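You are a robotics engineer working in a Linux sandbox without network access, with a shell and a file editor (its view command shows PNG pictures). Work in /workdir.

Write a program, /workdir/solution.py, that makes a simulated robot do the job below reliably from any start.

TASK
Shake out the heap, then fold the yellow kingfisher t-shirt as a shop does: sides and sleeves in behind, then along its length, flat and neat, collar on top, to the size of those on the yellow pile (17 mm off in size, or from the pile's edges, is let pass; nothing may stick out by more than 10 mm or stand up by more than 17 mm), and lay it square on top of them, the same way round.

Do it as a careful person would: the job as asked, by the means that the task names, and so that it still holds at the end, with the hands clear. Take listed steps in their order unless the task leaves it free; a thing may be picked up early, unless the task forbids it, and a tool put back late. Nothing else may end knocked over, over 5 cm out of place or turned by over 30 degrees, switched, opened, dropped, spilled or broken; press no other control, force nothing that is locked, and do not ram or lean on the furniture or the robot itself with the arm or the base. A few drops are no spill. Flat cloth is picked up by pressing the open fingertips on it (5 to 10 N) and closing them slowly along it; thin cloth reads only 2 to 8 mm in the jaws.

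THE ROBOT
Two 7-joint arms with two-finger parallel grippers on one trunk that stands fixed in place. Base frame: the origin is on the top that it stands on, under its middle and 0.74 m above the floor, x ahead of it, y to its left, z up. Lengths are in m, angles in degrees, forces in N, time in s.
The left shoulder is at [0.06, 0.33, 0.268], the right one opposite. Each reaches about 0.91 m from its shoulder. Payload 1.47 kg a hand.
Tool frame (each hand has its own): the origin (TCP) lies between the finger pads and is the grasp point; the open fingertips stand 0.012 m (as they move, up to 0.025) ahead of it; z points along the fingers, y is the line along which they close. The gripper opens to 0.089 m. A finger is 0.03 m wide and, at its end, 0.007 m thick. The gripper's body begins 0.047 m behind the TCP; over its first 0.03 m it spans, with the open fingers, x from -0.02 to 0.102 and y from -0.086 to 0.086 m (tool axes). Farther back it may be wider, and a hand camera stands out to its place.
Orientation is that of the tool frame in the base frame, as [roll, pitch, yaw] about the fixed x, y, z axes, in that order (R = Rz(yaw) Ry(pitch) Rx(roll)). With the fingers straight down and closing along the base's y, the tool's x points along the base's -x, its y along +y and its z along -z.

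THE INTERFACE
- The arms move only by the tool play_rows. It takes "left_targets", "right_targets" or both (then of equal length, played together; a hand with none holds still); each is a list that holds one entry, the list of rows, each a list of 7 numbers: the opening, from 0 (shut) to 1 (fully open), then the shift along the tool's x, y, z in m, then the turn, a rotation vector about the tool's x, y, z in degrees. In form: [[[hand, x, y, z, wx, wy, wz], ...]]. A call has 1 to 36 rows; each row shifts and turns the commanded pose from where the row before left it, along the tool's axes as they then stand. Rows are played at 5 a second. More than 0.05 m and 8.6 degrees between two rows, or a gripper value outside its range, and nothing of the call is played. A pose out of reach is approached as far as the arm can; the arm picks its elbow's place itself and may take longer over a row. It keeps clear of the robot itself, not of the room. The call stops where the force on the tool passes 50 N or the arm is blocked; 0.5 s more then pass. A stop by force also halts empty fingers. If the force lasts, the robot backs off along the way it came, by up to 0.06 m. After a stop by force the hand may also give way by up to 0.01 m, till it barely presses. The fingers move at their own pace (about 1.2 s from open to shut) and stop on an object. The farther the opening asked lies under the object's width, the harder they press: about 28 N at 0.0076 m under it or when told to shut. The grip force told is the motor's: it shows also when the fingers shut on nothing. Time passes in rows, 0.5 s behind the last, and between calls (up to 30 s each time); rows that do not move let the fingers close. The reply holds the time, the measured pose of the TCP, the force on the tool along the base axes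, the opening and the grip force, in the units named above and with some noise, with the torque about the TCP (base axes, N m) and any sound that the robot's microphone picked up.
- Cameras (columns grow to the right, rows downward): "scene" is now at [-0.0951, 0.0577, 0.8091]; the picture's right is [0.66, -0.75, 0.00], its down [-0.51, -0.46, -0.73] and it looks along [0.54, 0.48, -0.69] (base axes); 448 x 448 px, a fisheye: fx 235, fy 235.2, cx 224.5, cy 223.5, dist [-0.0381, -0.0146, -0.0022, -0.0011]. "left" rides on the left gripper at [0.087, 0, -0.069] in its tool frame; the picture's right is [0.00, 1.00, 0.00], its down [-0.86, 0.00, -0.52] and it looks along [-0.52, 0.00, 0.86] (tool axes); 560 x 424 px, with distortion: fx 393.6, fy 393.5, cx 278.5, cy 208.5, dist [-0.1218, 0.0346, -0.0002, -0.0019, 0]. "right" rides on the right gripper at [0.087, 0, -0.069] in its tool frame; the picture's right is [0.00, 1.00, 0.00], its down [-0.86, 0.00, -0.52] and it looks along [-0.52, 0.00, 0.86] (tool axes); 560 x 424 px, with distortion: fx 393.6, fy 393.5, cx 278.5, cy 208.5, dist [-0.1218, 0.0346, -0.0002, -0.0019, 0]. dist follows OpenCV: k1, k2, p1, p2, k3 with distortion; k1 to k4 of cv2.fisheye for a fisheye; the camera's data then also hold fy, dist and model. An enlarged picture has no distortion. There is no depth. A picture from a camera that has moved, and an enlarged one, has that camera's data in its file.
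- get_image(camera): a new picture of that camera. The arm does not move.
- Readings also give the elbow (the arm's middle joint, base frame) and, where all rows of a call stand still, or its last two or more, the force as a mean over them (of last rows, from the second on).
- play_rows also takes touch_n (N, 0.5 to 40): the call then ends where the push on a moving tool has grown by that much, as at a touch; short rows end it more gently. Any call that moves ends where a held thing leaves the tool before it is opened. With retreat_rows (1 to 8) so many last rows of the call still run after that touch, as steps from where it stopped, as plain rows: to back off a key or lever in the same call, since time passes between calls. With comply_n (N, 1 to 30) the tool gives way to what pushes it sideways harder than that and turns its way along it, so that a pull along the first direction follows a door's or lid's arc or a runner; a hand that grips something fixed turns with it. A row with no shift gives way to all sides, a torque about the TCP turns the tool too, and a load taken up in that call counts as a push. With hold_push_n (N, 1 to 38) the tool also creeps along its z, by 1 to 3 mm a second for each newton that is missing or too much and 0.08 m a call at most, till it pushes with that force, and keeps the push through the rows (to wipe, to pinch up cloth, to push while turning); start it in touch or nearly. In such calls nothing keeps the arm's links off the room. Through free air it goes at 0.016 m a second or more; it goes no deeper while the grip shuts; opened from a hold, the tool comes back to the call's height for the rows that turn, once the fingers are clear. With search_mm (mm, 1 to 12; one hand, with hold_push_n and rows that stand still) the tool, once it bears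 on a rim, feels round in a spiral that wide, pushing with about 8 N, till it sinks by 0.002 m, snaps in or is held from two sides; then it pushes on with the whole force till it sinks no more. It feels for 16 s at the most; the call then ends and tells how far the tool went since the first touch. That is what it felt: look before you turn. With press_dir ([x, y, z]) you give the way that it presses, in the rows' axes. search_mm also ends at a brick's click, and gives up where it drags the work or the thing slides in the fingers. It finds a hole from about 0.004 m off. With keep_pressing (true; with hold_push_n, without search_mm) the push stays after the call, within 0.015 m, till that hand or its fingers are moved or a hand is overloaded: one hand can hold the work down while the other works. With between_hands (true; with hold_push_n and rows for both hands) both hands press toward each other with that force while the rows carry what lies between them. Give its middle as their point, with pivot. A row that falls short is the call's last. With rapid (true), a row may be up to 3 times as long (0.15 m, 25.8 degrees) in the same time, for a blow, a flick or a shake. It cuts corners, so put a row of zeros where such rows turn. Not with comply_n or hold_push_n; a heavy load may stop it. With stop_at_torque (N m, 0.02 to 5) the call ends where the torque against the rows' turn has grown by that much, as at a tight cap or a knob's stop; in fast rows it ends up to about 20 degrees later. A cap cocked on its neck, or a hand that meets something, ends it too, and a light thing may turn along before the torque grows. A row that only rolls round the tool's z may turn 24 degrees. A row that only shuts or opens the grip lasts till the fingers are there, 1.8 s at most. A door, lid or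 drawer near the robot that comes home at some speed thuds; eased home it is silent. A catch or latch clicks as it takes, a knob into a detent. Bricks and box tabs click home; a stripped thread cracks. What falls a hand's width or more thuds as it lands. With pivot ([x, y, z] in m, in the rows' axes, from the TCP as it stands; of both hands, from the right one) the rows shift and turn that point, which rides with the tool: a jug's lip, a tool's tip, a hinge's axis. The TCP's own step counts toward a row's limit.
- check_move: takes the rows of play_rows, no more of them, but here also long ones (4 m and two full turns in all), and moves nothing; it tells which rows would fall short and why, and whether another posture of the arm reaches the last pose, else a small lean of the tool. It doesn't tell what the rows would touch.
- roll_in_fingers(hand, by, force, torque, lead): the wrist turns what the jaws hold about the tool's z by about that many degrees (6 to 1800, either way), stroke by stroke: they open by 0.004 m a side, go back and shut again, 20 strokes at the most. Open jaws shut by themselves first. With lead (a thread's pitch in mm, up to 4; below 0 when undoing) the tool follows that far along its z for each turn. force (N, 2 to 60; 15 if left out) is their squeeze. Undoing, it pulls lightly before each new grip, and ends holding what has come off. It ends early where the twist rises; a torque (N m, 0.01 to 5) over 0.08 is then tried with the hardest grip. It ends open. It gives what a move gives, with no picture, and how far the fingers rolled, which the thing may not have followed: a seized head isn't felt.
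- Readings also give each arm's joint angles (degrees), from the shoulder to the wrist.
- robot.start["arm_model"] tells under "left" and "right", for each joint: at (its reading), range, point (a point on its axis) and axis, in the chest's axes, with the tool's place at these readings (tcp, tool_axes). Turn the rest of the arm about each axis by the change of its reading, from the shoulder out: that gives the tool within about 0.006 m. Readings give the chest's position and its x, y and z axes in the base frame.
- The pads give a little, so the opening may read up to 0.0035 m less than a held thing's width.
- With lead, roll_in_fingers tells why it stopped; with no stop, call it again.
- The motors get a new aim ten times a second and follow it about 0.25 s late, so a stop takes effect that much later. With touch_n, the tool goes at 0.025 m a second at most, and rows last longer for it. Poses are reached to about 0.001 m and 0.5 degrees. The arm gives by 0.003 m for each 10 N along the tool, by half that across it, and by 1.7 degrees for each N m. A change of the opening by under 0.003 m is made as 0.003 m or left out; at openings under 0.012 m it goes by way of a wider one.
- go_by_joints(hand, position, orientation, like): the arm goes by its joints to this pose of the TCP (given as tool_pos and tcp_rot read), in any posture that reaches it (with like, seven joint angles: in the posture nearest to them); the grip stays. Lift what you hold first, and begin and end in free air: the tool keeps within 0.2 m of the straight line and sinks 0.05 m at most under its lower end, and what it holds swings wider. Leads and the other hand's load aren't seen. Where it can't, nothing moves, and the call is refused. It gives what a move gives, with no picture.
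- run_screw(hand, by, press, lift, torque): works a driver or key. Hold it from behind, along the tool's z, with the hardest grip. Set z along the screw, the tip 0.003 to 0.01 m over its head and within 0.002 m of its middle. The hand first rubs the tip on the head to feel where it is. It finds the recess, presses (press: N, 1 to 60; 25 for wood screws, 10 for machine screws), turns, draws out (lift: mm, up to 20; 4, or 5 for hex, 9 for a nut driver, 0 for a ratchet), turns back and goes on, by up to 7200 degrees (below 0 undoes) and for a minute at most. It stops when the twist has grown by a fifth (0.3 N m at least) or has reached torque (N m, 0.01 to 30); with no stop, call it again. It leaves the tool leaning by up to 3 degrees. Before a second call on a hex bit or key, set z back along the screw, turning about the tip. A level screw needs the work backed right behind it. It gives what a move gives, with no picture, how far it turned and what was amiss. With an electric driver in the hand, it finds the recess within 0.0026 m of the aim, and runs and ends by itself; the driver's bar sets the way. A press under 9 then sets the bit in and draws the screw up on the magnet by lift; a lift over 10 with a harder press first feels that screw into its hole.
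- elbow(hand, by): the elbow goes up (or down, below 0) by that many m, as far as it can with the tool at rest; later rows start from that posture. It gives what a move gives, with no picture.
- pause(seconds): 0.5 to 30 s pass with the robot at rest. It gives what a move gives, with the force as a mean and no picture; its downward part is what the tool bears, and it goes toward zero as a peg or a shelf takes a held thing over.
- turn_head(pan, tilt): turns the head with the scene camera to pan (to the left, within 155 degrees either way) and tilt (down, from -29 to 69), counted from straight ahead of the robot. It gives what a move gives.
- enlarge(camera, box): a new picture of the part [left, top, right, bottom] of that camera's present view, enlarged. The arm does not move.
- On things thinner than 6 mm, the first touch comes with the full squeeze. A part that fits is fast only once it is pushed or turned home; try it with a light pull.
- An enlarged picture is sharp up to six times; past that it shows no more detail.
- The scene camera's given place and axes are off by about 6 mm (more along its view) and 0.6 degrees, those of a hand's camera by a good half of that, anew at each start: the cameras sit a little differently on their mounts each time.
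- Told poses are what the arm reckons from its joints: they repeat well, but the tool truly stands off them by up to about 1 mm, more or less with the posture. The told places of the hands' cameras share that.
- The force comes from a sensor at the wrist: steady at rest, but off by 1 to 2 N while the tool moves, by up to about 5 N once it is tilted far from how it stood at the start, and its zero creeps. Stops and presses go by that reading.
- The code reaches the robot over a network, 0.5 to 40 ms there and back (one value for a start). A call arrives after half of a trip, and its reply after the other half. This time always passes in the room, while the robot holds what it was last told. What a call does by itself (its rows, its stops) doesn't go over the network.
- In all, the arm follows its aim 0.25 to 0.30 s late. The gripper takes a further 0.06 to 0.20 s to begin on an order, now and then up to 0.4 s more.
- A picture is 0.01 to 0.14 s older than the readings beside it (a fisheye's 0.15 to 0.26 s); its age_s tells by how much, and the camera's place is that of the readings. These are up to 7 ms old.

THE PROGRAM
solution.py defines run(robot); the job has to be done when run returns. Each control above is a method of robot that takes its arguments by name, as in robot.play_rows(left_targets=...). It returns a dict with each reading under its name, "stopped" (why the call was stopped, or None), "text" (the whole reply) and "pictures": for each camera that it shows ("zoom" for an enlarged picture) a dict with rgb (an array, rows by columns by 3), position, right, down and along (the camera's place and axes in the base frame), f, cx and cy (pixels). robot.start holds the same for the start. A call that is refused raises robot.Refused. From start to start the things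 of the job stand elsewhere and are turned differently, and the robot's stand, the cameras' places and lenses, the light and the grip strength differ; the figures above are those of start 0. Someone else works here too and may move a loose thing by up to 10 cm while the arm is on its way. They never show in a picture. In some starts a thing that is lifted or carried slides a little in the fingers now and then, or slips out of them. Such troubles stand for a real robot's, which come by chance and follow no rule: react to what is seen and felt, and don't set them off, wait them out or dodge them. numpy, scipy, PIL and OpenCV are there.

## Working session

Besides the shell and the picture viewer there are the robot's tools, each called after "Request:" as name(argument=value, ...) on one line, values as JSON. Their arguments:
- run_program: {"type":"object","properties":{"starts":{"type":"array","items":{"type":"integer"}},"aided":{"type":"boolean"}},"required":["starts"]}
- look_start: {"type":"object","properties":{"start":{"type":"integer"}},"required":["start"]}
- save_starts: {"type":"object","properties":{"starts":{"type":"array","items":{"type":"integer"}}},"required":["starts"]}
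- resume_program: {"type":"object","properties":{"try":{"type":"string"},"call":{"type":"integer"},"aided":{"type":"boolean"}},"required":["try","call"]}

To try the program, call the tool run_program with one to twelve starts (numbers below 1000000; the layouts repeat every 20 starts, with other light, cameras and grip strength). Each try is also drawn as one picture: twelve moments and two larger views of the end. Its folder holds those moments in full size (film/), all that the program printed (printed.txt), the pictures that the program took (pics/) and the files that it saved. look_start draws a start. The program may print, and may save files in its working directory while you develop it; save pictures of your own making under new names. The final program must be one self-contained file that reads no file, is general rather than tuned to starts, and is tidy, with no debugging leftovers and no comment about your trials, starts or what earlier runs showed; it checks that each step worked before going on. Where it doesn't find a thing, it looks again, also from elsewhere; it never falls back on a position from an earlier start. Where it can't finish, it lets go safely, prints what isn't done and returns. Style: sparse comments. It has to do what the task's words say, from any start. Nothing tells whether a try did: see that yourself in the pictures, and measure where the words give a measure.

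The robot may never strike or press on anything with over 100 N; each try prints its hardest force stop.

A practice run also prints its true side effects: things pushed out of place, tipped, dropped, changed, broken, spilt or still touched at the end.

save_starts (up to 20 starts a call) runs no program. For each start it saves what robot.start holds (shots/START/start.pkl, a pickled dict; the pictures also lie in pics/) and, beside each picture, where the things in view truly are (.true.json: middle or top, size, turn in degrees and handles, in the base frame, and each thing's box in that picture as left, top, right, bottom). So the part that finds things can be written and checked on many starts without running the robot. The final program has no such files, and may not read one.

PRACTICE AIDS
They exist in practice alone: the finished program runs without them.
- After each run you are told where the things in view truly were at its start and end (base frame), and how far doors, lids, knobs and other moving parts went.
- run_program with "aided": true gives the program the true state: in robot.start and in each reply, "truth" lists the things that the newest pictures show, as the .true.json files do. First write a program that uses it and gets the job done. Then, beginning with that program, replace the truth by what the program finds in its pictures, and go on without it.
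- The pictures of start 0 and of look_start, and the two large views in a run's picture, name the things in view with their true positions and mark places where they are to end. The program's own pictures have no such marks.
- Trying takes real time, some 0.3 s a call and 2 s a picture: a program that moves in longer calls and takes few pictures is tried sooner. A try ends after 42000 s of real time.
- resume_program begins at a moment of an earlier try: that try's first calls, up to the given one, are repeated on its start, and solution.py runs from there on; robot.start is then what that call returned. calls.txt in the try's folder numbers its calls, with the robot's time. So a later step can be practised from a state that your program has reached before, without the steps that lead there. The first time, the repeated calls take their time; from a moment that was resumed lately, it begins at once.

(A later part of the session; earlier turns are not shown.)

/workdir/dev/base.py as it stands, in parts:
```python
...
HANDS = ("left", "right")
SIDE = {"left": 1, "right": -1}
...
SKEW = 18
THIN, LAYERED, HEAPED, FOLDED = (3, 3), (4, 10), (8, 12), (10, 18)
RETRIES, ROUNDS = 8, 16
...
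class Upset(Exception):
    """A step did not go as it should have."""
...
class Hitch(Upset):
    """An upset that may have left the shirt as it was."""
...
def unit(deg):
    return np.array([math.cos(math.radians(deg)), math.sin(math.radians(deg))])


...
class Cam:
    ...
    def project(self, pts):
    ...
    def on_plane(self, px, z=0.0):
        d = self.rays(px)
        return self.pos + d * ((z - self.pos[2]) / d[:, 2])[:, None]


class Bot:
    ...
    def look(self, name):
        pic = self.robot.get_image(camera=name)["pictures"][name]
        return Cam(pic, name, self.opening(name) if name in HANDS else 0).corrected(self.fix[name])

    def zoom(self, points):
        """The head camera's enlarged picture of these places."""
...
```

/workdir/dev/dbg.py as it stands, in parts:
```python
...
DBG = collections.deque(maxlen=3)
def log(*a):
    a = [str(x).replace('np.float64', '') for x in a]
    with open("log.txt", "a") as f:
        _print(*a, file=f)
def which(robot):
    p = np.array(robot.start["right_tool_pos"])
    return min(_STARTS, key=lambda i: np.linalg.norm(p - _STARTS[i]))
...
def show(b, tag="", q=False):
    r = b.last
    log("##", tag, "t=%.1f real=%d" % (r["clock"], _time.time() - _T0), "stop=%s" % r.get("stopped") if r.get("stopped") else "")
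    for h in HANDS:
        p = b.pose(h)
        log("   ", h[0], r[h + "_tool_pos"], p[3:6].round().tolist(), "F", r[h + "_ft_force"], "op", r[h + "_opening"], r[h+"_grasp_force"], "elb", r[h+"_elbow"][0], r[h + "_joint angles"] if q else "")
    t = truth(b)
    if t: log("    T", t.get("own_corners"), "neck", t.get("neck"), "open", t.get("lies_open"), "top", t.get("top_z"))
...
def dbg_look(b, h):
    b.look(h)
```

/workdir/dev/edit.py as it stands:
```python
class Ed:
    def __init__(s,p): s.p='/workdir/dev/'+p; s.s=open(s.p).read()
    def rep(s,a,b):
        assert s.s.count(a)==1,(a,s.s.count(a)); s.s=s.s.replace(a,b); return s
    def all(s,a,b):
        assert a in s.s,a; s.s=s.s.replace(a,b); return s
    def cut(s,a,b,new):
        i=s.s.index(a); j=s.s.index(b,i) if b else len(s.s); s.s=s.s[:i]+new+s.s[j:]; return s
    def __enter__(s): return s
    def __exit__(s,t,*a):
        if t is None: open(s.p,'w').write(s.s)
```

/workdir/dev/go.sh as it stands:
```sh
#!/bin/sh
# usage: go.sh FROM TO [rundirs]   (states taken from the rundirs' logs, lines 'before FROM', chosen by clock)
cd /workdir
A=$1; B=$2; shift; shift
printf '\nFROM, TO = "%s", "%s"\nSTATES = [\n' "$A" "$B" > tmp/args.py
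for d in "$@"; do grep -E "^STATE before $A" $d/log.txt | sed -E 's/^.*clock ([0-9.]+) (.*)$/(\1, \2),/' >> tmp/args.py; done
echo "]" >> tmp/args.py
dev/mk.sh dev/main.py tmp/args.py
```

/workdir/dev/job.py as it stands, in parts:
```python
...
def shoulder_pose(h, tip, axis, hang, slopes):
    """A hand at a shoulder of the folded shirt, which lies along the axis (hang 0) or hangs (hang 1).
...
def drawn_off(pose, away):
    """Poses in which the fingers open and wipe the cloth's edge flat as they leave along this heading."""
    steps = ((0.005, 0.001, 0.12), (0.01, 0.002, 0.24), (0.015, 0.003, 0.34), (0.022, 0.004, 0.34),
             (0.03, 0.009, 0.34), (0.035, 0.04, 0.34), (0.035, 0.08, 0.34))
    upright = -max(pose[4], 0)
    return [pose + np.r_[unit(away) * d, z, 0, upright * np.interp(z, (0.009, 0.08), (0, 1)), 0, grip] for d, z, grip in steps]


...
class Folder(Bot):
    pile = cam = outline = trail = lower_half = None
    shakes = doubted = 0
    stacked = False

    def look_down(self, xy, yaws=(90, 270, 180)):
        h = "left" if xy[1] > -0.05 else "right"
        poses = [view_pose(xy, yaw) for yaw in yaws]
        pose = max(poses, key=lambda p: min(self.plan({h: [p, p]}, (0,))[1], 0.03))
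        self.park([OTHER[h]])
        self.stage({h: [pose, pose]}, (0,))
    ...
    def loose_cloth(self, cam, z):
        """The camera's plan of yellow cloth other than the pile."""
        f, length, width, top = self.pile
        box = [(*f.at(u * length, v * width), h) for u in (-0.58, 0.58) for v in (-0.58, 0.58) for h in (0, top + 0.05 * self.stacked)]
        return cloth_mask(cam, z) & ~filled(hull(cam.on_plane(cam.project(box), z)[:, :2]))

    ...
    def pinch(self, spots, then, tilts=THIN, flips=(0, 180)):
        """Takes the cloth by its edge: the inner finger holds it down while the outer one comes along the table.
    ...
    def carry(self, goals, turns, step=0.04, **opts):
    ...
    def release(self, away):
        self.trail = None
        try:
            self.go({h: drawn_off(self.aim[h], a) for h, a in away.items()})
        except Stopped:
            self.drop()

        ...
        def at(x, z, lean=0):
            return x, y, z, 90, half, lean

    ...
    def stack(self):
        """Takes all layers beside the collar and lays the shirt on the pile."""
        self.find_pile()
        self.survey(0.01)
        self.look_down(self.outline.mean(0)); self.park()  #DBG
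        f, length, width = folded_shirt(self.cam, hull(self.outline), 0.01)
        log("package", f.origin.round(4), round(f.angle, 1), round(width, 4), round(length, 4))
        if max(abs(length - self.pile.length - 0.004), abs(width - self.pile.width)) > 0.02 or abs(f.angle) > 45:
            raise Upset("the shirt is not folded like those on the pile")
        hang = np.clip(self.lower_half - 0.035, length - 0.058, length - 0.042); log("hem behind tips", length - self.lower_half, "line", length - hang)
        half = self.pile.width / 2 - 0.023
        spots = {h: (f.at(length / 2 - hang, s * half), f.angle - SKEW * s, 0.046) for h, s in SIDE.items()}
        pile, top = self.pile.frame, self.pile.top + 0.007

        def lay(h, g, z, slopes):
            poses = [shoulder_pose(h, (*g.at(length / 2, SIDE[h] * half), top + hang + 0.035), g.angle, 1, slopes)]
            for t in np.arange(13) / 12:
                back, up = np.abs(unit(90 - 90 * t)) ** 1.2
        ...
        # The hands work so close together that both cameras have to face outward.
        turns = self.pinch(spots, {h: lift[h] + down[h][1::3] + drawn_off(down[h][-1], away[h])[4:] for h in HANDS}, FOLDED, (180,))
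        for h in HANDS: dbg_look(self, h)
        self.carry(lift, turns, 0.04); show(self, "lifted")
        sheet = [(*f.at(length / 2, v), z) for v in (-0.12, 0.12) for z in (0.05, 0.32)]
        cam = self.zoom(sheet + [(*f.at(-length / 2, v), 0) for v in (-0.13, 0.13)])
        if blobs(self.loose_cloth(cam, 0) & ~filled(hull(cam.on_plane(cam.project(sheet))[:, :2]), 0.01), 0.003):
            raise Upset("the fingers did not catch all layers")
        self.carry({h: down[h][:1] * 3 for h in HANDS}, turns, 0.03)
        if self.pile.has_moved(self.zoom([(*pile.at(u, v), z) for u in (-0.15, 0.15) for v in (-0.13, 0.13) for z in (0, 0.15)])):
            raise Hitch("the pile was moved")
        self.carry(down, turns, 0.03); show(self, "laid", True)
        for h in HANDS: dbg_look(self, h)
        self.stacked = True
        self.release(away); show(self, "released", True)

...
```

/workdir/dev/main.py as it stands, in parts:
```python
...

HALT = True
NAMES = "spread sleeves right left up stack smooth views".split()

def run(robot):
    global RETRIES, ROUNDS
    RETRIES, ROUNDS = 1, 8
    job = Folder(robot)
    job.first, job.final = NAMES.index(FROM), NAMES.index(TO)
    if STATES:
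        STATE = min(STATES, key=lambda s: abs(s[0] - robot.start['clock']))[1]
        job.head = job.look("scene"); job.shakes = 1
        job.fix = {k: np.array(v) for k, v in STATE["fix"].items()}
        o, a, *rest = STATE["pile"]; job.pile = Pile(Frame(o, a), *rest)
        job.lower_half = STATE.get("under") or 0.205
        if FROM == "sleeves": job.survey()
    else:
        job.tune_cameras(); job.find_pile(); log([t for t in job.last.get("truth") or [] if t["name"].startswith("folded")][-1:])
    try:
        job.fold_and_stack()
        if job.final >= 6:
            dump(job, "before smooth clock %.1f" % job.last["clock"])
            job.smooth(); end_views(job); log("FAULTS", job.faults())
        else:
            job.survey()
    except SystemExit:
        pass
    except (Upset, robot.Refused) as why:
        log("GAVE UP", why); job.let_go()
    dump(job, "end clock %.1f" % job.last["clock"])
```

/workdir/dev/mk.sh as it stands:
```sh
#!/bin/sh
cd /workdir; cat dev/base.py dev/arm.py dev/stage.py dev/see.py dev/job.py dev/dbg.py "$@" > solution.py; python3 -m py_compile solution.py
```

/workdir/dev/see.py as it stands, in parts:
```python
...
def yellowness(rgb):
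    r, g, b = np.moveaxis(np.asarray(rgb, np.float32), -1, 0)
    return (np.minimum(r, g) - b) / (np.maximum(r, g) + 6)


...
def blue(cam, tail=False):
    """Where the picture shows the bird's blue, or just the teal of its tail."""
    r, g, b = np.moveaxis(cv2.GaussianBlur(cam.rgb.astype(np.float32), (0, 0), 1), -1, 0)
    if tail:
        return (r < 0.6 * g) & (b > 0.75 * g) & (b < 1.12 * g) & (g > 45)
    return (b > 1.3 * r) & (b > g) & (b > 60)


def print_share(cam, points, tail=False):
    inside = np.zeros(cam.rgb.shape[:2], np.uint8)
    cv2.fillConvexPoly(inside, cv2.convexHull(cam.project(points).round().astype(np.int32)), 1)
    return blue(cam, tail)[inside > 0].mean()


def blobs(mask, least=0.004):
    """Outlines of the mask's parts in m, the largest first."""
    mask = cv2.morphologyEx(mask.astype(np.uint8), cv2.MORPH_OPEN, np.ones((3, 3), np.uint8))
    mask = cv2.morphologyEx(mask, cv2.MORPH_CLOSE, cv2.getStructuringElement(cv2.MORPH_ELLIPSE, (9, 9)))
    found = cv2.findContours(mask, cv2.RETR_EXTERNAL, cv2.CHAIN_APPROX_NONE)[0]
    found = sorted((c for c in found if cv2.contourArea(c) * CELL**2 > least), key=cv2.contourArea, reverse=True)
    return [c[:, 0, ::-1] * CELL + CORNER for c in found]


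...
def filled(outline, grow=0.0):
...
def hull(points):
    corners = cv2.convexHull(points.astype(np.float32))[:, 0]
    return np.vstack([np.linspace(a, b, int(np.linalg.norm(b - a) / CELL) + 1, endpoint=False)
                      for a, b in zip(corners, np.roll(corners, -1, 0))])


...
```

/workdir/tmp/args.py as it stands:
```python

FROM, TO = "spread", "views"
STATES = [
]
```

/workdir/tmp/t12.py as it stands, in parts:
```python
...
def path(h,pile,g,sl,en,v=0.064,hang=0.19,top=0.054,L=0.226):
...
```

View /workdir/tmp/m.jpg

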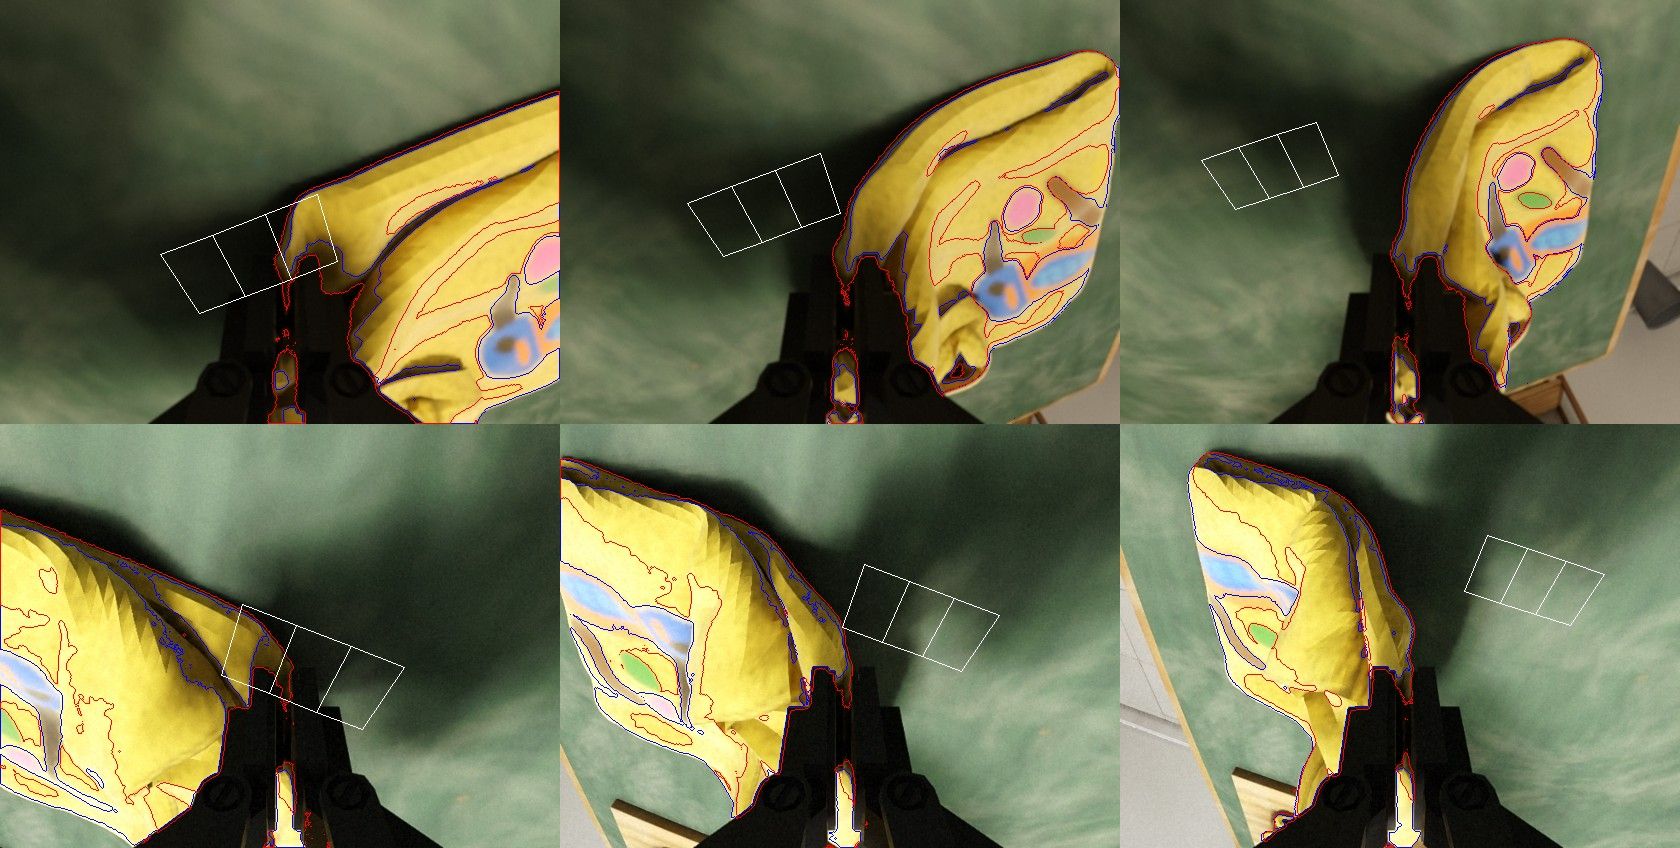

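```bash
cd /workdir && python3 - <<'EOF'
import sys; sys.path.insert(0,'/workdir/dev')
from edit import Ed
with Ed('base.py') as e:
    e.rep('(8, 12), (10, 18)','(8, 12), (12, 12)')
with Ed('see.py') as e:
    e.cut('def print_share(','def blobs(','''def share_of(mask, cam, points):
    inside = np.zeros(mask.shape, np.uint8)
    cv2.fillConvexPoly(inside, cv2.convexHull(cam.project(points).round().astype(np.int32)), 1)
    return mask[inside > 0].mean()


def print_share(cam, points, tail=False):
    return share_of(blue(cam, tail), cam, points)


def cloth_share(cam, points):
    return share_of(yellowness(cv2.GaussianBlur(cam.rgb, (0, 0), 1.5)) > 0.4, cam, points)


''')
with Ed('job.py') as e:
    e.rep("shakes = doubted = 0","shakes = doubted = missed = 0")
    e.cut("        hang = np.clip(self.lower_half - 0.035","        self.carry({h: down[h][:1] * 3",'''        bite = 0.036 + 0.006 * min(self.missed, 2)
        hang = np.clip(self.lower_half, length - 0.023, length - 0.007) - bite; log("hem behind tips", length - self.lower_half, "line", length - hang)
        half = self.pile.width / 2 - 0.023
        spots = {h: (f.at(length / 2 - hang, s * half), f.angle - SKEW * s, bite + 0.011) for h, s in SIDE.items()}
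        pile, top = self.pile.frame, self.pile.top + 0.007

        def lay(h, g, z, slopes, past=0.0):
            """The fold touches down a little past its place and is drawn back to it."""
            poses = [shoulder_pose(h, (*g.at(length / 2 + past, SIDE[h] * half), top + hang + 0.035), g.angle, 1, slopes)]
            for t in np.arange(13) / 12:
                back, up = np.abs(unit(90 - 90 * t)) ** 1.2
                tip = (*g.at(length / 2 + past * (1 - t) - hang * back, SIDE[h] * half), z + 0.007 + (hang - 0.012) * up)
                poses.append(shoulder_pose(h, tip, g.angle, 1 - t, slopes))
            return poses

        def away(g):
            return {h: g.angle + 180 - SKEW * s for h, s in SIDE.items()}

        here = {h: lay(h, f, 0, (80, 0)) for h in HANDS}
        lift = {h: here[h][-2::-2] for h in HANDS}
        down = {"left": lay("left", pile, top, (110, 0), 0.008),
                "right": lay("right", pile, top, (78, np.interp(pile.angle, (-9, 7), (-12, -28))), 0.005)}
        globals()["FOLDED"] = (5, 5) if self.spoil and not self.missed else (12, 12)  #DBG
        # The hands work so close together that both cameras have to face outward.
        turns = self.pinch(spots, {h: lift[h] + down[h][1::3] + drawn_off(down[h][-1], away(pile)[h])[4:] for h in HANDS}, FOLDED, (180,))
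        for h in HANDS: dbg_look(self, h)
        self.carry({h: lift[h][:2] for h in HANDS}, turns); show(self, "raised")
        under = [cloth_share(self.look(h), [(*f.at(length / 2 - hang + u, s * v), 0.003) for u in (-0.02, 0.01) for v in (0.05, 0.08)])
                 for h, s in SIDE.items()]; log("under", under)
        if max(under) > 0.25:
            self.missed += 1
            self.carry({h: here[h][-3:] for h in HANDS}, turns)
            self.release(away(f))
            raise Hitch("the fingers did not catch the lower half")
        self.carry({h: lift[h][2:] for h in HANDS}, turns); show(self, "lifted")
        sheet = [(*f.at(length / 2, v), z) for v in (-0.12, 0.12) for z in (0.07, 0.32)]
        cam = self.zoom(sheet + [(*f.at(-length / 2, v), 0) for v in (-0.13, 0.13)])
        if blobs(self.loose_cloth(cam, 0) & ~filled(hull(cam.on_plane(cam.project(sheet))[:, :2]), 0.01), 0.001):
            raise Upset("the fingers did not catch all layers")
''')
    e.rep("self.release(away); show","self.release(away(pile)); show")
with Ed('main.py') as e:
    e.rep("HALT = True\n","SPOIL = (1, 4, 9)\n")
    e.rep("    except SystemExit:\n        pass\n","")
    e.rep("RETRIES, ROUNDS = 1, 8","RETRIES, ROUNDS = 3, 8")
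    e.rep("    job = Folder(robot)\n","    job = Folder(robot); job.spoil = which(robot) in SPOIL\n")
EOF
grep -n "def pinch" -A 30 dev/job.py | head -40; cat tmp/t36.py | head -60
```

```text
130:    def pinch(self, spots, then, tilts=THIN, flips=(0, 180)):
131-        """Takes the cloth by its edge: the inner finger holds it down while the outer one comes along the table.
132-
133-        spots: hand -> the inner finger's place, the heading into the cloth and the opening. The tilts, open and
134-        shut, keep the outer finger on the table while the inner one rides on the cloth. The postures are chosen
135-        to suit the poses in `then`; gives the half turns of the wrists that these need.
136-        """
137-        thick = tilts in (HEAPED, FOLDED)
138-        give = (-0.002, 0.003) if thick else (-0.004, 0.012)
139-        # Cloth wedges under the tips as they meet, and near its base an arm hardly gives.
140-        rise = {h: 0.003 if thick else 0.0012 * (np.linalg.norm(spots[h][0] - SHOULDER[h]) < 0.31) for h in spots}
141-        middle = np.mean([spot[0] for spot in spots.values()], 0)
142-
143-        def pose(h, shut=0.0, up=0.0, deeper=0.0):
144-            at, inward, jaw = spots[h]
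145-            n, gap, tilt = unit(inward), (jaw + deeper) * (1 - shut), np.interp(shut, (0, 0.75), tilts)
146-            z = up - 0.0014 + (gap / 2 + 0.007) * math.radians(tilt) + np.interp(shut, (0.4, 0.8), (0, rise[h]))
147-            return tip_pose(at + n * (deeper - gap / 2), z, yaw[h], n * tilt, gap)
148-
149-        def start(h):
150-            out = pose(h)[:2] - middle
151-            x, y = middle + out * max(1, 0.12 / np.linalg.norm(out))
152-            return P((x, y) if x > 0.22 else (0.22, np.clip(y, -0.12, 0.12)), 0.15, yaw[h], (0, 0), 0.4)
153-
154-        yaw = {h: nearest(spots[h][1] + 90, then[h][0][3], 180) for h in spots}
155-        turns = self.stage({h: [start(h), pose(h, up=0.05), pose(h), pose(h, 1), *then[h]] for h in spots}, flips)
156-        yaw = {h: yaw[h] + turns[h] for h in spots}
157-        self.go({h: [pose(h, up=0.06), pose(h, up=0.035)] for h in spots})
158-        if self.has_moved():
159-            raise Hitch("the shirt was moved")
160-        rest = {h: self.force(h)[2] for h in spots}
import sys; sys.path.insert(0,'/workdir/tmp')
from t20 import *
L=[]
def lg(*a):
    s=' '.join(str(x) for x in a).replace('np.float64','')
    if s.startswith(('stage room','ELBOW')): print('  ',s[:170])
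m.log=lg
for run,hem1,hem2,n,h,st,dr,pk in (('039_start210',64,86,129,149,169,180,203),('039_start205',62,85,116,137,159,170,193),('039_start112',64,86,252,271,290,300,322)):
    r,j,P=mk(run); print('==',run)
    for k,sh,ac in ((hem1,0,75),(hem2,1,180)):
        m.print_share=lambda *a,**k:sh
        r.scene=P+'%03d_zoom.png'%k; j.survey(); print('hem',k); j.lay_by_hem(*m.find_hem(j.outline),ac)
    print('right'); r.scene=P+'%03d_zoom.png'%n; j.fold_side(-1)
    print('left'); r.scene=P+'%03d_zoom.png'%h; j.fold_side(1)
    print('up'); r.scene=P+'%03d_zoom.png'%st; z=j.zoom; cnt=[0]
    def zoom(p):
        cnt[0]+=1
        if cnt[0]==2: r.scene=P+'%03d_zoom.png'%dr
        c=z(p)
        if cnt[0]==2: r.scene=P+'%03d_zoom.png'%pk
        return c
    j.zoom=zoom; j.fold_up(); j.zoom=z
    print('stack')
    try: j.stack()
    except m.Upset as e: print('UPSET',e)
```

```bash
cd /workdir && dev/go.sh spread views && sed -i 's/^m.log=lg/m.log=lg; m.Folder.spoil=False; m.cloth_share=lambda *a:0/' tmp/t36.py && cat tmp/t20.py && python3 tmp/t36.py 2>&1 | tail -60
```

```text
import sys; sys.path.insert(0,'/workdir/dev')
from mock import *
import ast
m=fake.sol(); m.show=lambda b,t='',q=0: None; m.dbg_look=lambda b,h:0; m.end_views=lambda j:0
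def state(run):
    l=[l for l in open('runs/%s/log.txt'%run) if l.startswith('STATE')][0]; return ast.literal_eval(l[l.index('{'):])
def mk(run):
    r=Mock(); j=m.Folder(r); S=state(run); j.fix={k:np.array(v) for k,v in S['fix'].items()}
    o,a,*rest=S['pile']; j.pile=m.Pile(m.Frame(o,a),*rest); P='runs/%s/pics/'%run
    r.scene=P+'005_scene.png'; j.head=j.look('scene'); j.has_moved=lambda:0; j.find_pile=lambda:0; r.hand=[P+'021_left.png']
    return r,j,P
def moved(j,dy,da):
    def survey(z=0.005):
        j.park(); j.cam=j.look('scene'); o=m.blobs(j.loose_cloth(j.cam,z))[0]
        f=m.Frame((0.1,-0.01),0); g=m.Frame((0.1,-0.01+dy),da); uv=f.of(o); j.outline=g.origin+uv@np.array([g.U,g.V]); return j.outline
    j.survey=survey
if __name__=="__main__":
  for dy,da in ((0,0),(-0.015,-6)):
    print('=====',dy,da)
    r,j,P=mk('031_start7')
    if dy: j.pile=j.pile._replace(frame=m.Frame((0.334,0.389),-6))
    m.print_share=lambda *a:1
    r.scene=P+'084_zoom.png'; j.survey(); print('hem'); j.lay_by_hem(*m.find_hem(j.outline),180)
    moved(j,dy,da)
    r.scene=P+'105_zoom.png'; j.survey(); print('sleeves',j.lies_flat()); f,w,l=m.body_of(j.outline,0.22); j.brush(f,l,['left']); j.brush(f,l,m.HANDS); j.splay(f); j.sleeves_out()
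    print('right'); j.fold_side(-1)
    r.scene=P+'134_zoom.png'; print('left'); j.fold_side(1)
    r.scene=P+'154_zoom.png'; print('up'); z=j.zoom
    def zoom(p): r.scene=P+'165_zoom.png'; return z(p)
    j.zoom=zoom
    try: j.fold_up()
    except m.Upset as e: print('UPSET',e)
== 039_start210
hem 64
   stage room 0.011 {'left': ([14.0, -21.0, 25.0, 149.0, 11.0, 50.0, -56.0], (-180.0)), 'right': ([29.0, -24.0, 0.0, 154.0, -0.0, 50.0, -65.0], (180.0))}
hem 86
   stage room -0.002 {'left': ([28.0, -41.0, 25.0, 162.0, 19.0, 57.0, 36.0], (-180.0)), 'right': ([31.0, 41.0, 25.0, 75.0, -17.0, 68.0, 58.0], (0.0))}
right
   stage room 0.026 {'left': ([0.0, 23.0, 75.0, 121.0, -27.0, 56.0, 106.0], (0.0)), 'right': ([30.0, -26.0, -25.0, 154.0, -14.0, 51.0, 56.0], (0.0))}
left
   stage room 0.014 {'left': ([28.0, -0.0, 0.0, 131.0, 0.0, 49.0, 10.0], (0.0)), 'right': ([0.0, 23.0, 75.0, 121.0, -27.0, 56.0, 101.0], (0.0))}
up
   stage room 0.007 {'left': ([-10.0, 32.0, 50.0, 99.0, -27.0, 62.0, 131.0], (0.0)), 'right': ([-8.0, 6.0, 25.0, 124.0, -3.0, 51.0, 118.0], (0.0))}
   stage room 0.061 {'right': ([38.0, 4.0, 0.0, 126.0, -0.0, 50.0, 51.0], (0.0))}
stack
   stage room 0.100 {'left': ([41.0, -22.0, 0.0, 120.0, 16.0, 70.0, -52.0], (0.0))}
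   stage room 0.002 {'left': ([101.0, -38.0, -50.0, 153.0, -33.0, 58.0, 137.0], (180.0)), 'right': ([53.0, -37.0, 0.0, 163.0, -0.0, 54.0, 137.0], (-180.0))}
UPSET the fingers did not catch all layers
== 039_start205
hem 62
   stage room 0.023 {'left': ([3.0, -22.0, 25.0, 151.0, 12.0, 50.0, -67.0], (-180.0)), 'right': ([33.0, -12.0, 0.0, 143.0, -0.0, 49.0, -61.0], (180.00000000000003))}
hem 85
   stage room -0.002 {'left': ([28.0, -41.0, 25.0, 162.0, 19.0, 57.0, 38.0], (-180.0)), 'right': ([48.0, 39.0, 0.0, 74.0, 0.0, 67.0, 47.0], (0.0))}
right
   stage room 0.019 {'left': ([0.0, 23.0, 75.0, 121.0, -27.0, 56.0, 99.0], (0.0)), 'right': ([44.0, -12.0, -25.0, 142.0, -7.0, 49.0, 17.0], (0.0))}
left
   stage room 0.012 {'left': ([47.0, -11.0, -25.0, 141.0, -6.0, 49.0, 21.0], (0.0)), 'right': ([0.0, 23.0, 75.0, 121.0, -27.0, 56.0, 89.0], (0.0))}
up
   stage room 0.015 {'left': ([-20.0, 22.0, 50.0, 111.0, -20.0, 56.0, 130.0], (0.0)), 'right': ([-22.0, 20.0, 50.0, 113.0, -19.0, 55.0, 126.0], (0.0))}
   stage room 0.070 {'right': ([42.0, 11.0, 0.0, 117.0, -0.0, 52.0, 46.0], (0.0))}
stack
   stage room 0.100 {'left': ([35.0, -26.0, 0.0, 122.0, 17.0, 73.0, -58.0], (0.0))}
   stage room 0.010 {'left': ([74.0, -35.0, -25.0, 159.0, -17.0, 54.0, 133.0], (180.0)), 'right': ([51.0, -33.0, 0.0, 160.0, -0.0, 53.0, 126.0], (-180.0))}
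UPSET the fingers did not catch all layers
== 039_start112
hem 64
   stage room 0.012 {'left': ([13.0, -21.0, 25.0, 150.0, 11.0, 50.0, -58.0], (-180.0)), 'right': ([30.0, -24.0, 0.0, 154.0, -0.0, 50.0, -63.0], (180.00000000000003))}
   ! right t=11.9 [0.21 0.04 0.09] elbow 0.085 miss 0.005 [ -6.  11.  75. 137. -17.  46.  82.]
hem 86
   stage room -0.003 {'left': ([28.0, -41.0, 25.0, 162.0, 19.0, 57.0, 37.0], (-180.0)), 'right': ([31.0, 41.0, 25.0, 75.0, -17.0, 68.0, 58.0], (0.0))}
right
   stage room 0.033 {'left': ([0.0, 23.0, 75.0, 121.0, -27.0, 56.0, 106.0], (0.0)), 'right': ([35.0, -22.0, -25.0, 151.0, -12.0, 50.0, 54.0], (0.0))}
left
   stage room 0.012 {'left': ([46.0, -9.0, -25.0, 140.0, -5.0, 49.0, 49.0], (0.0)), 'right': ([0.0, 23.0, 75.0, 121.0, -27.0, 56.0, 97.0], (0.0))}
up
   stage room 0.012 {'left': ([-12.0, 30.0, 50.0, 102.0, -26.0, 61.0, 132.0], (0.0)), 'right': ([-29.0, 8.0, 50.0, 125.0, -7.0, 51.0, 121.0], (0.0))}
   stage room 0.065 {'right': ([42.0, 7.0, 0.0, 121.0, -0.0, 51.0, 50.0], (0.0))}
stack
   stage room 0.100 {'left': ([38.0, -27.0, 0.0, 123.0, 16.0, 72.0, -55.0], (0.0))}
   stage room 0.009 {'left': ([102.0, -49.0, -50.0, 157.0, -40.0, 66.0, 146.0], (180.0)), 'right': ([54.0, -35.0, 0.0, 161.0, -0.0, 53.0, 135.0], (-180.0))}
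UPSET the fingers did not catch all layers
```

```bash
cd /workdir && cp dev/job.py tmp/job_045.py
```

```text
(no output)
```

Request:
run_program(starts=[601,604,609,608,614,617], aided=true)

```text
start 601: the program ran to its end; ended at 485 s after 264 calls; force stops 0; side effects: none; picture: runs/045_start601/film.png
truly, at the start (base frame, m): yellow kingfisher t-shirt middle [0.299, 0.087, 0.032], its own corners (two of the hem, then the upper outer ends) [[0.295, 0.166, 0.001], [0.304, 0.094, 0.001], [0.201, 0.038, 0.001], [0.376, 0.142, 0.001]], the middle of its top edge [0.277, 0.003, 0.005], 20% lying open; folded yellow t-shirt middle [0.341, 0.427, 0.043], turned 96.0 degrees; folded yellow t-shirt middle [0.33, 0.418, 0.022], turned 94.0 degrees; shirt ware board middle [0.337, 0.422, 0.006], turned 95.0 degrees
truly, at the end (base frame, m): yellow kingfisher t-shirt middle [0.357, 0.425, 0.065], its own corners (two of the hem, then the upper outer ends) [[0.276, 0.404, 0.057], [0.253, 0.453, 0.058], [0.396, 0.396, 0.062], [0.323, 0.458, 0.076]], the middle of its top edge [0.232, 0.426, 0.055], 27% lying open; folded yellow t-shirt middle [0.341, 0.427, 0.043], turned 96.0 degrees; folded yellow t-shirt middle [0.33, 0.418, 0.022], turned 94.0 degrees; shirt ware board middle [0.337, 0.422, 0.006], turned 95.0 degrees

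start 604: the program ran to its end; ended at 434 s after 229 calls; force stops 1, the hardest at 67 N; side effects: none; picture: runs/045_start604/film.png
truly, at the start (base frame, m): yellow kingfisher t-shirt middle [0.299, 0.087, 0.032], its own corners (two of the hem, then the upper outer ends) [[0.295, 0.166, 0.001], [0.304, 0.094, 0.001], [0.201, 0.038, 0.001], [0.376, 0.142, 0.001]], the middle of its top edge [0.277, 0.003, 0.005], 20% lying open; folded yellow t-shirt middle [0.34, 0.399, 0.043], turned 84.0 degrees; folded yellow t-shirt middle [0.33, 0.401, 0.022], turned 82.0 degrees; shirt ware board middle [0.334, 0.395, 0.006], turned 83.0 degrees
truly, at the end (base frame, m): yellow kingfisher t-shirt middle [0.356, 0.396, 0.065], its own corners (two of the hem, then the upper outer ends) [[0.277, 0.392, 0.057], [0.245, 0.45, 0.055], [0.372, 0.358, 0.065], [0.345, 0.446, 0.071]], the middle of its top edge [0.235, 0.41, 0.055], 27% lying open; folded yellow t-shirt middle [0.339, 0.399, 0.043], turned 84.0 degrees; folded yellow t-shirt middle [0.33, 0.401, 0.022], turned 82.0 degrees; shirt ware board middle [0.334, 0.395, 0.006], turned 83.0 degrees

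start 609: the program ran to its end; ended at 553 s after 309 calls; force stops 8, the hardest at 95 N; side effects: none; picture: runs/045_start609/film.png
truly, at the start (base frame, m): yellow kingfisher t-shirt middle [0.299, 0.087, 0.032], its own corners (two of the hem, then the upper outer ends) [[0.295, 0.166, 0.001], [0.304, 0.094, 0.001], [0.201, 0.038, 0.001], [0.376, 0.142, 0.001]], the middle of its top edge [0.277, 0.003, 0.005], 20% lying open; folded yellow t-shirt middle [0.334, 0.427, 0.043], turned 96.0 degrees; folded yellow t-shirt middle [0.322, 0.418, 0.022], turned 93.0 degrees; shirt ware board middle [0.329, 0.422, 0.006], turned 95.0 degrees
truly, at the end (base frame, m): yellow kingfisher t-shirt middle [0.351, 0.434, 0.065], its own corners (two of the hem, then the upper outer ends) [[0.265, 0.405, 0.059], [0.247, 0.439, 0.064], [0.376, 0.41, 0.061], [0.323, 0.485, 0.074]], the middle of its top edge [0.228, 0.42, 0.055], 27% lying open; folded yellow t-shirt middle [0.334, 0.427, 0.043], turned 96.0 degrees; folded yellow t-shirt middle [0.322, 0.418, 0.022], turned 93.0 degrees; shirt ware board middle [0.329, 0.422, 0.006], turned 95.0 degrees

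start 608: the program ran to its end; ended at 400 s after 212 calls; force stops 1, the hardest at 59 N; side effects: none; picture: runs/045_start608/film.png
truly, at the start (base frame, m): yellow kingfisher t-shirt middle [0.281, 0.093, 0.032], its own corners (two of the hem, then the upper outer ends) [[0.285, 0.014, 0.001], [0.276, 0.086, 0.001], [0.379, 0.142, 0.001], [0.204, 0.038, 0.001]], the middle of its top edge [0.303, 0.177, 0.005], 21% lying open; folded yellow t-shirt middle [0.351, 0.397, 0.043], turned 87.0 degrees; folded yellow t-shirt middle [0.341, 0.397, 0.022], turned 84.0 degrees; shirt ware board middle [0.345, 0.393, 0.006], turned 86.0 degrees
truly, at the end (base frame, m): yellow kingfisher t-shirt middle [0.374, 0.402, 0.065], its own corners (two of the hem, then the upper outer ends) [[0.3, 0.391, 0.062], [0.279, 0.418, 0.061], [0.388, 0.354, 0.065], [0.374, 0.439, 0.067]], the middle of its top edge [0.251, 0.409, 0.055], 28% lying open; folded yellow t-shirt middle [0.351, 0.397, 0.043], turned 87.0 degrees; folded yellow t-shirt middle [0.341, 0.397, 0.022], turned 84.0 degrees; shirt ware board middle [0.345, 0.393, 0.006], turned 86.0 degrees

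start 614: the program ran to its end; ended at 395 s after 239 calls; force stops 8, the hardest at 88 N; side effects: none; picture: runs/045_start614/film.png
truly, at the start (base frame, m): yellow kingfisher t-shirt middle [0.281, 0.093, 0.032], its own corners (two of the hem, then the upper outer ends) [[0.285, 0.014, 0.001], [0.276, 0.086, 0.001], [0.379, 0.142, 0.001], [0.204, 0.038, 0.001]], the middle of its top edge [0.303, 0.177, 0.005], 21% lying open; folded yellow t-shirt middle [0.337, 0.412, 0.043], turned 81.0 degrees; folded yellow t-shirt middle [0.327, 0.415, 0.022], turned 78.0 degrees; shirt ware board middle [0.331, 0.408, 0.006], turned 79.0 degrees
truly, at the end (base frame, m): yellow kingfisher t-shirt middle [0.346, -0.029, 0.013], its own corners (two of the hem, then the upper outer ends) [[0.249, -0.027, 0.012], [0.245, 0.002, 0.013], [0.36, -0.08, 0.016], [0.336, 0.032, 0.02]], the middle of its top edge [0.231, -0.013, 0.006], 25% lying open; folded yellow t-shirt middle [0.337, 0.412, 0.043], turned 81.0 degrees; folded yellow t-shirt middle [0.327, 0.415, 0.022], turned 78.0 degrees; shirt ware board middle [0.331, 0.408, 0.006], turned 79.0 degrees

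start 617: the program ran to its end; ended at 1023 s after 583 calls; force stops 3, the hardest at 79 N; side effects: none; picture: runs/045_start617/film.png
truly, at the start (base frame, m): yellow kingfisher t-shirt middle [0.299, 0.087, 0.032], its own corners (two of the hem, then the upper outer ends) [[0.295, 0.166, 0.001], [0.304, 0.094, 0.001], [0.201, 0.038, 0.001], [0.376, 0.142, 0.001]], the middle of its top edge [0.277, 0.003, 0.005], 20% lying open; folded yellow t-shirt middle [0.337, 0.408, 0.043], turned 91.0 degrees; folded yellow t-shirt middle [0.327, 0.405, 0.022], turned 88.0 degrees; shirt ware board middle [0.332, 0.404, 0.006], turned 90.0 degrees
truly, at the end (base frame, m): yellow kingfisher t-shirt middle [0.361, 0.403, 0.065], its own corners (two of the hem, then the upper outer ends) [[0.261, 0.403, 0.067], [0.243, 0.442, 0.066], [0.428, 0.327, 0.062], [0.325, 0.434, 0.069]], the middle of its top edge [0.255, 0.432, 0.069], 27% lying open; folded yellow t-shirt middle [0.337, 0.409, 0.043], turned 91.0 degrees; folded yellow t-shirt middle [0.327, 0.405, 0.022], turned 88.0 degrees; shirt ware board middle [0.332, 0.404, 0.006], turned 90.0 degrees
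```

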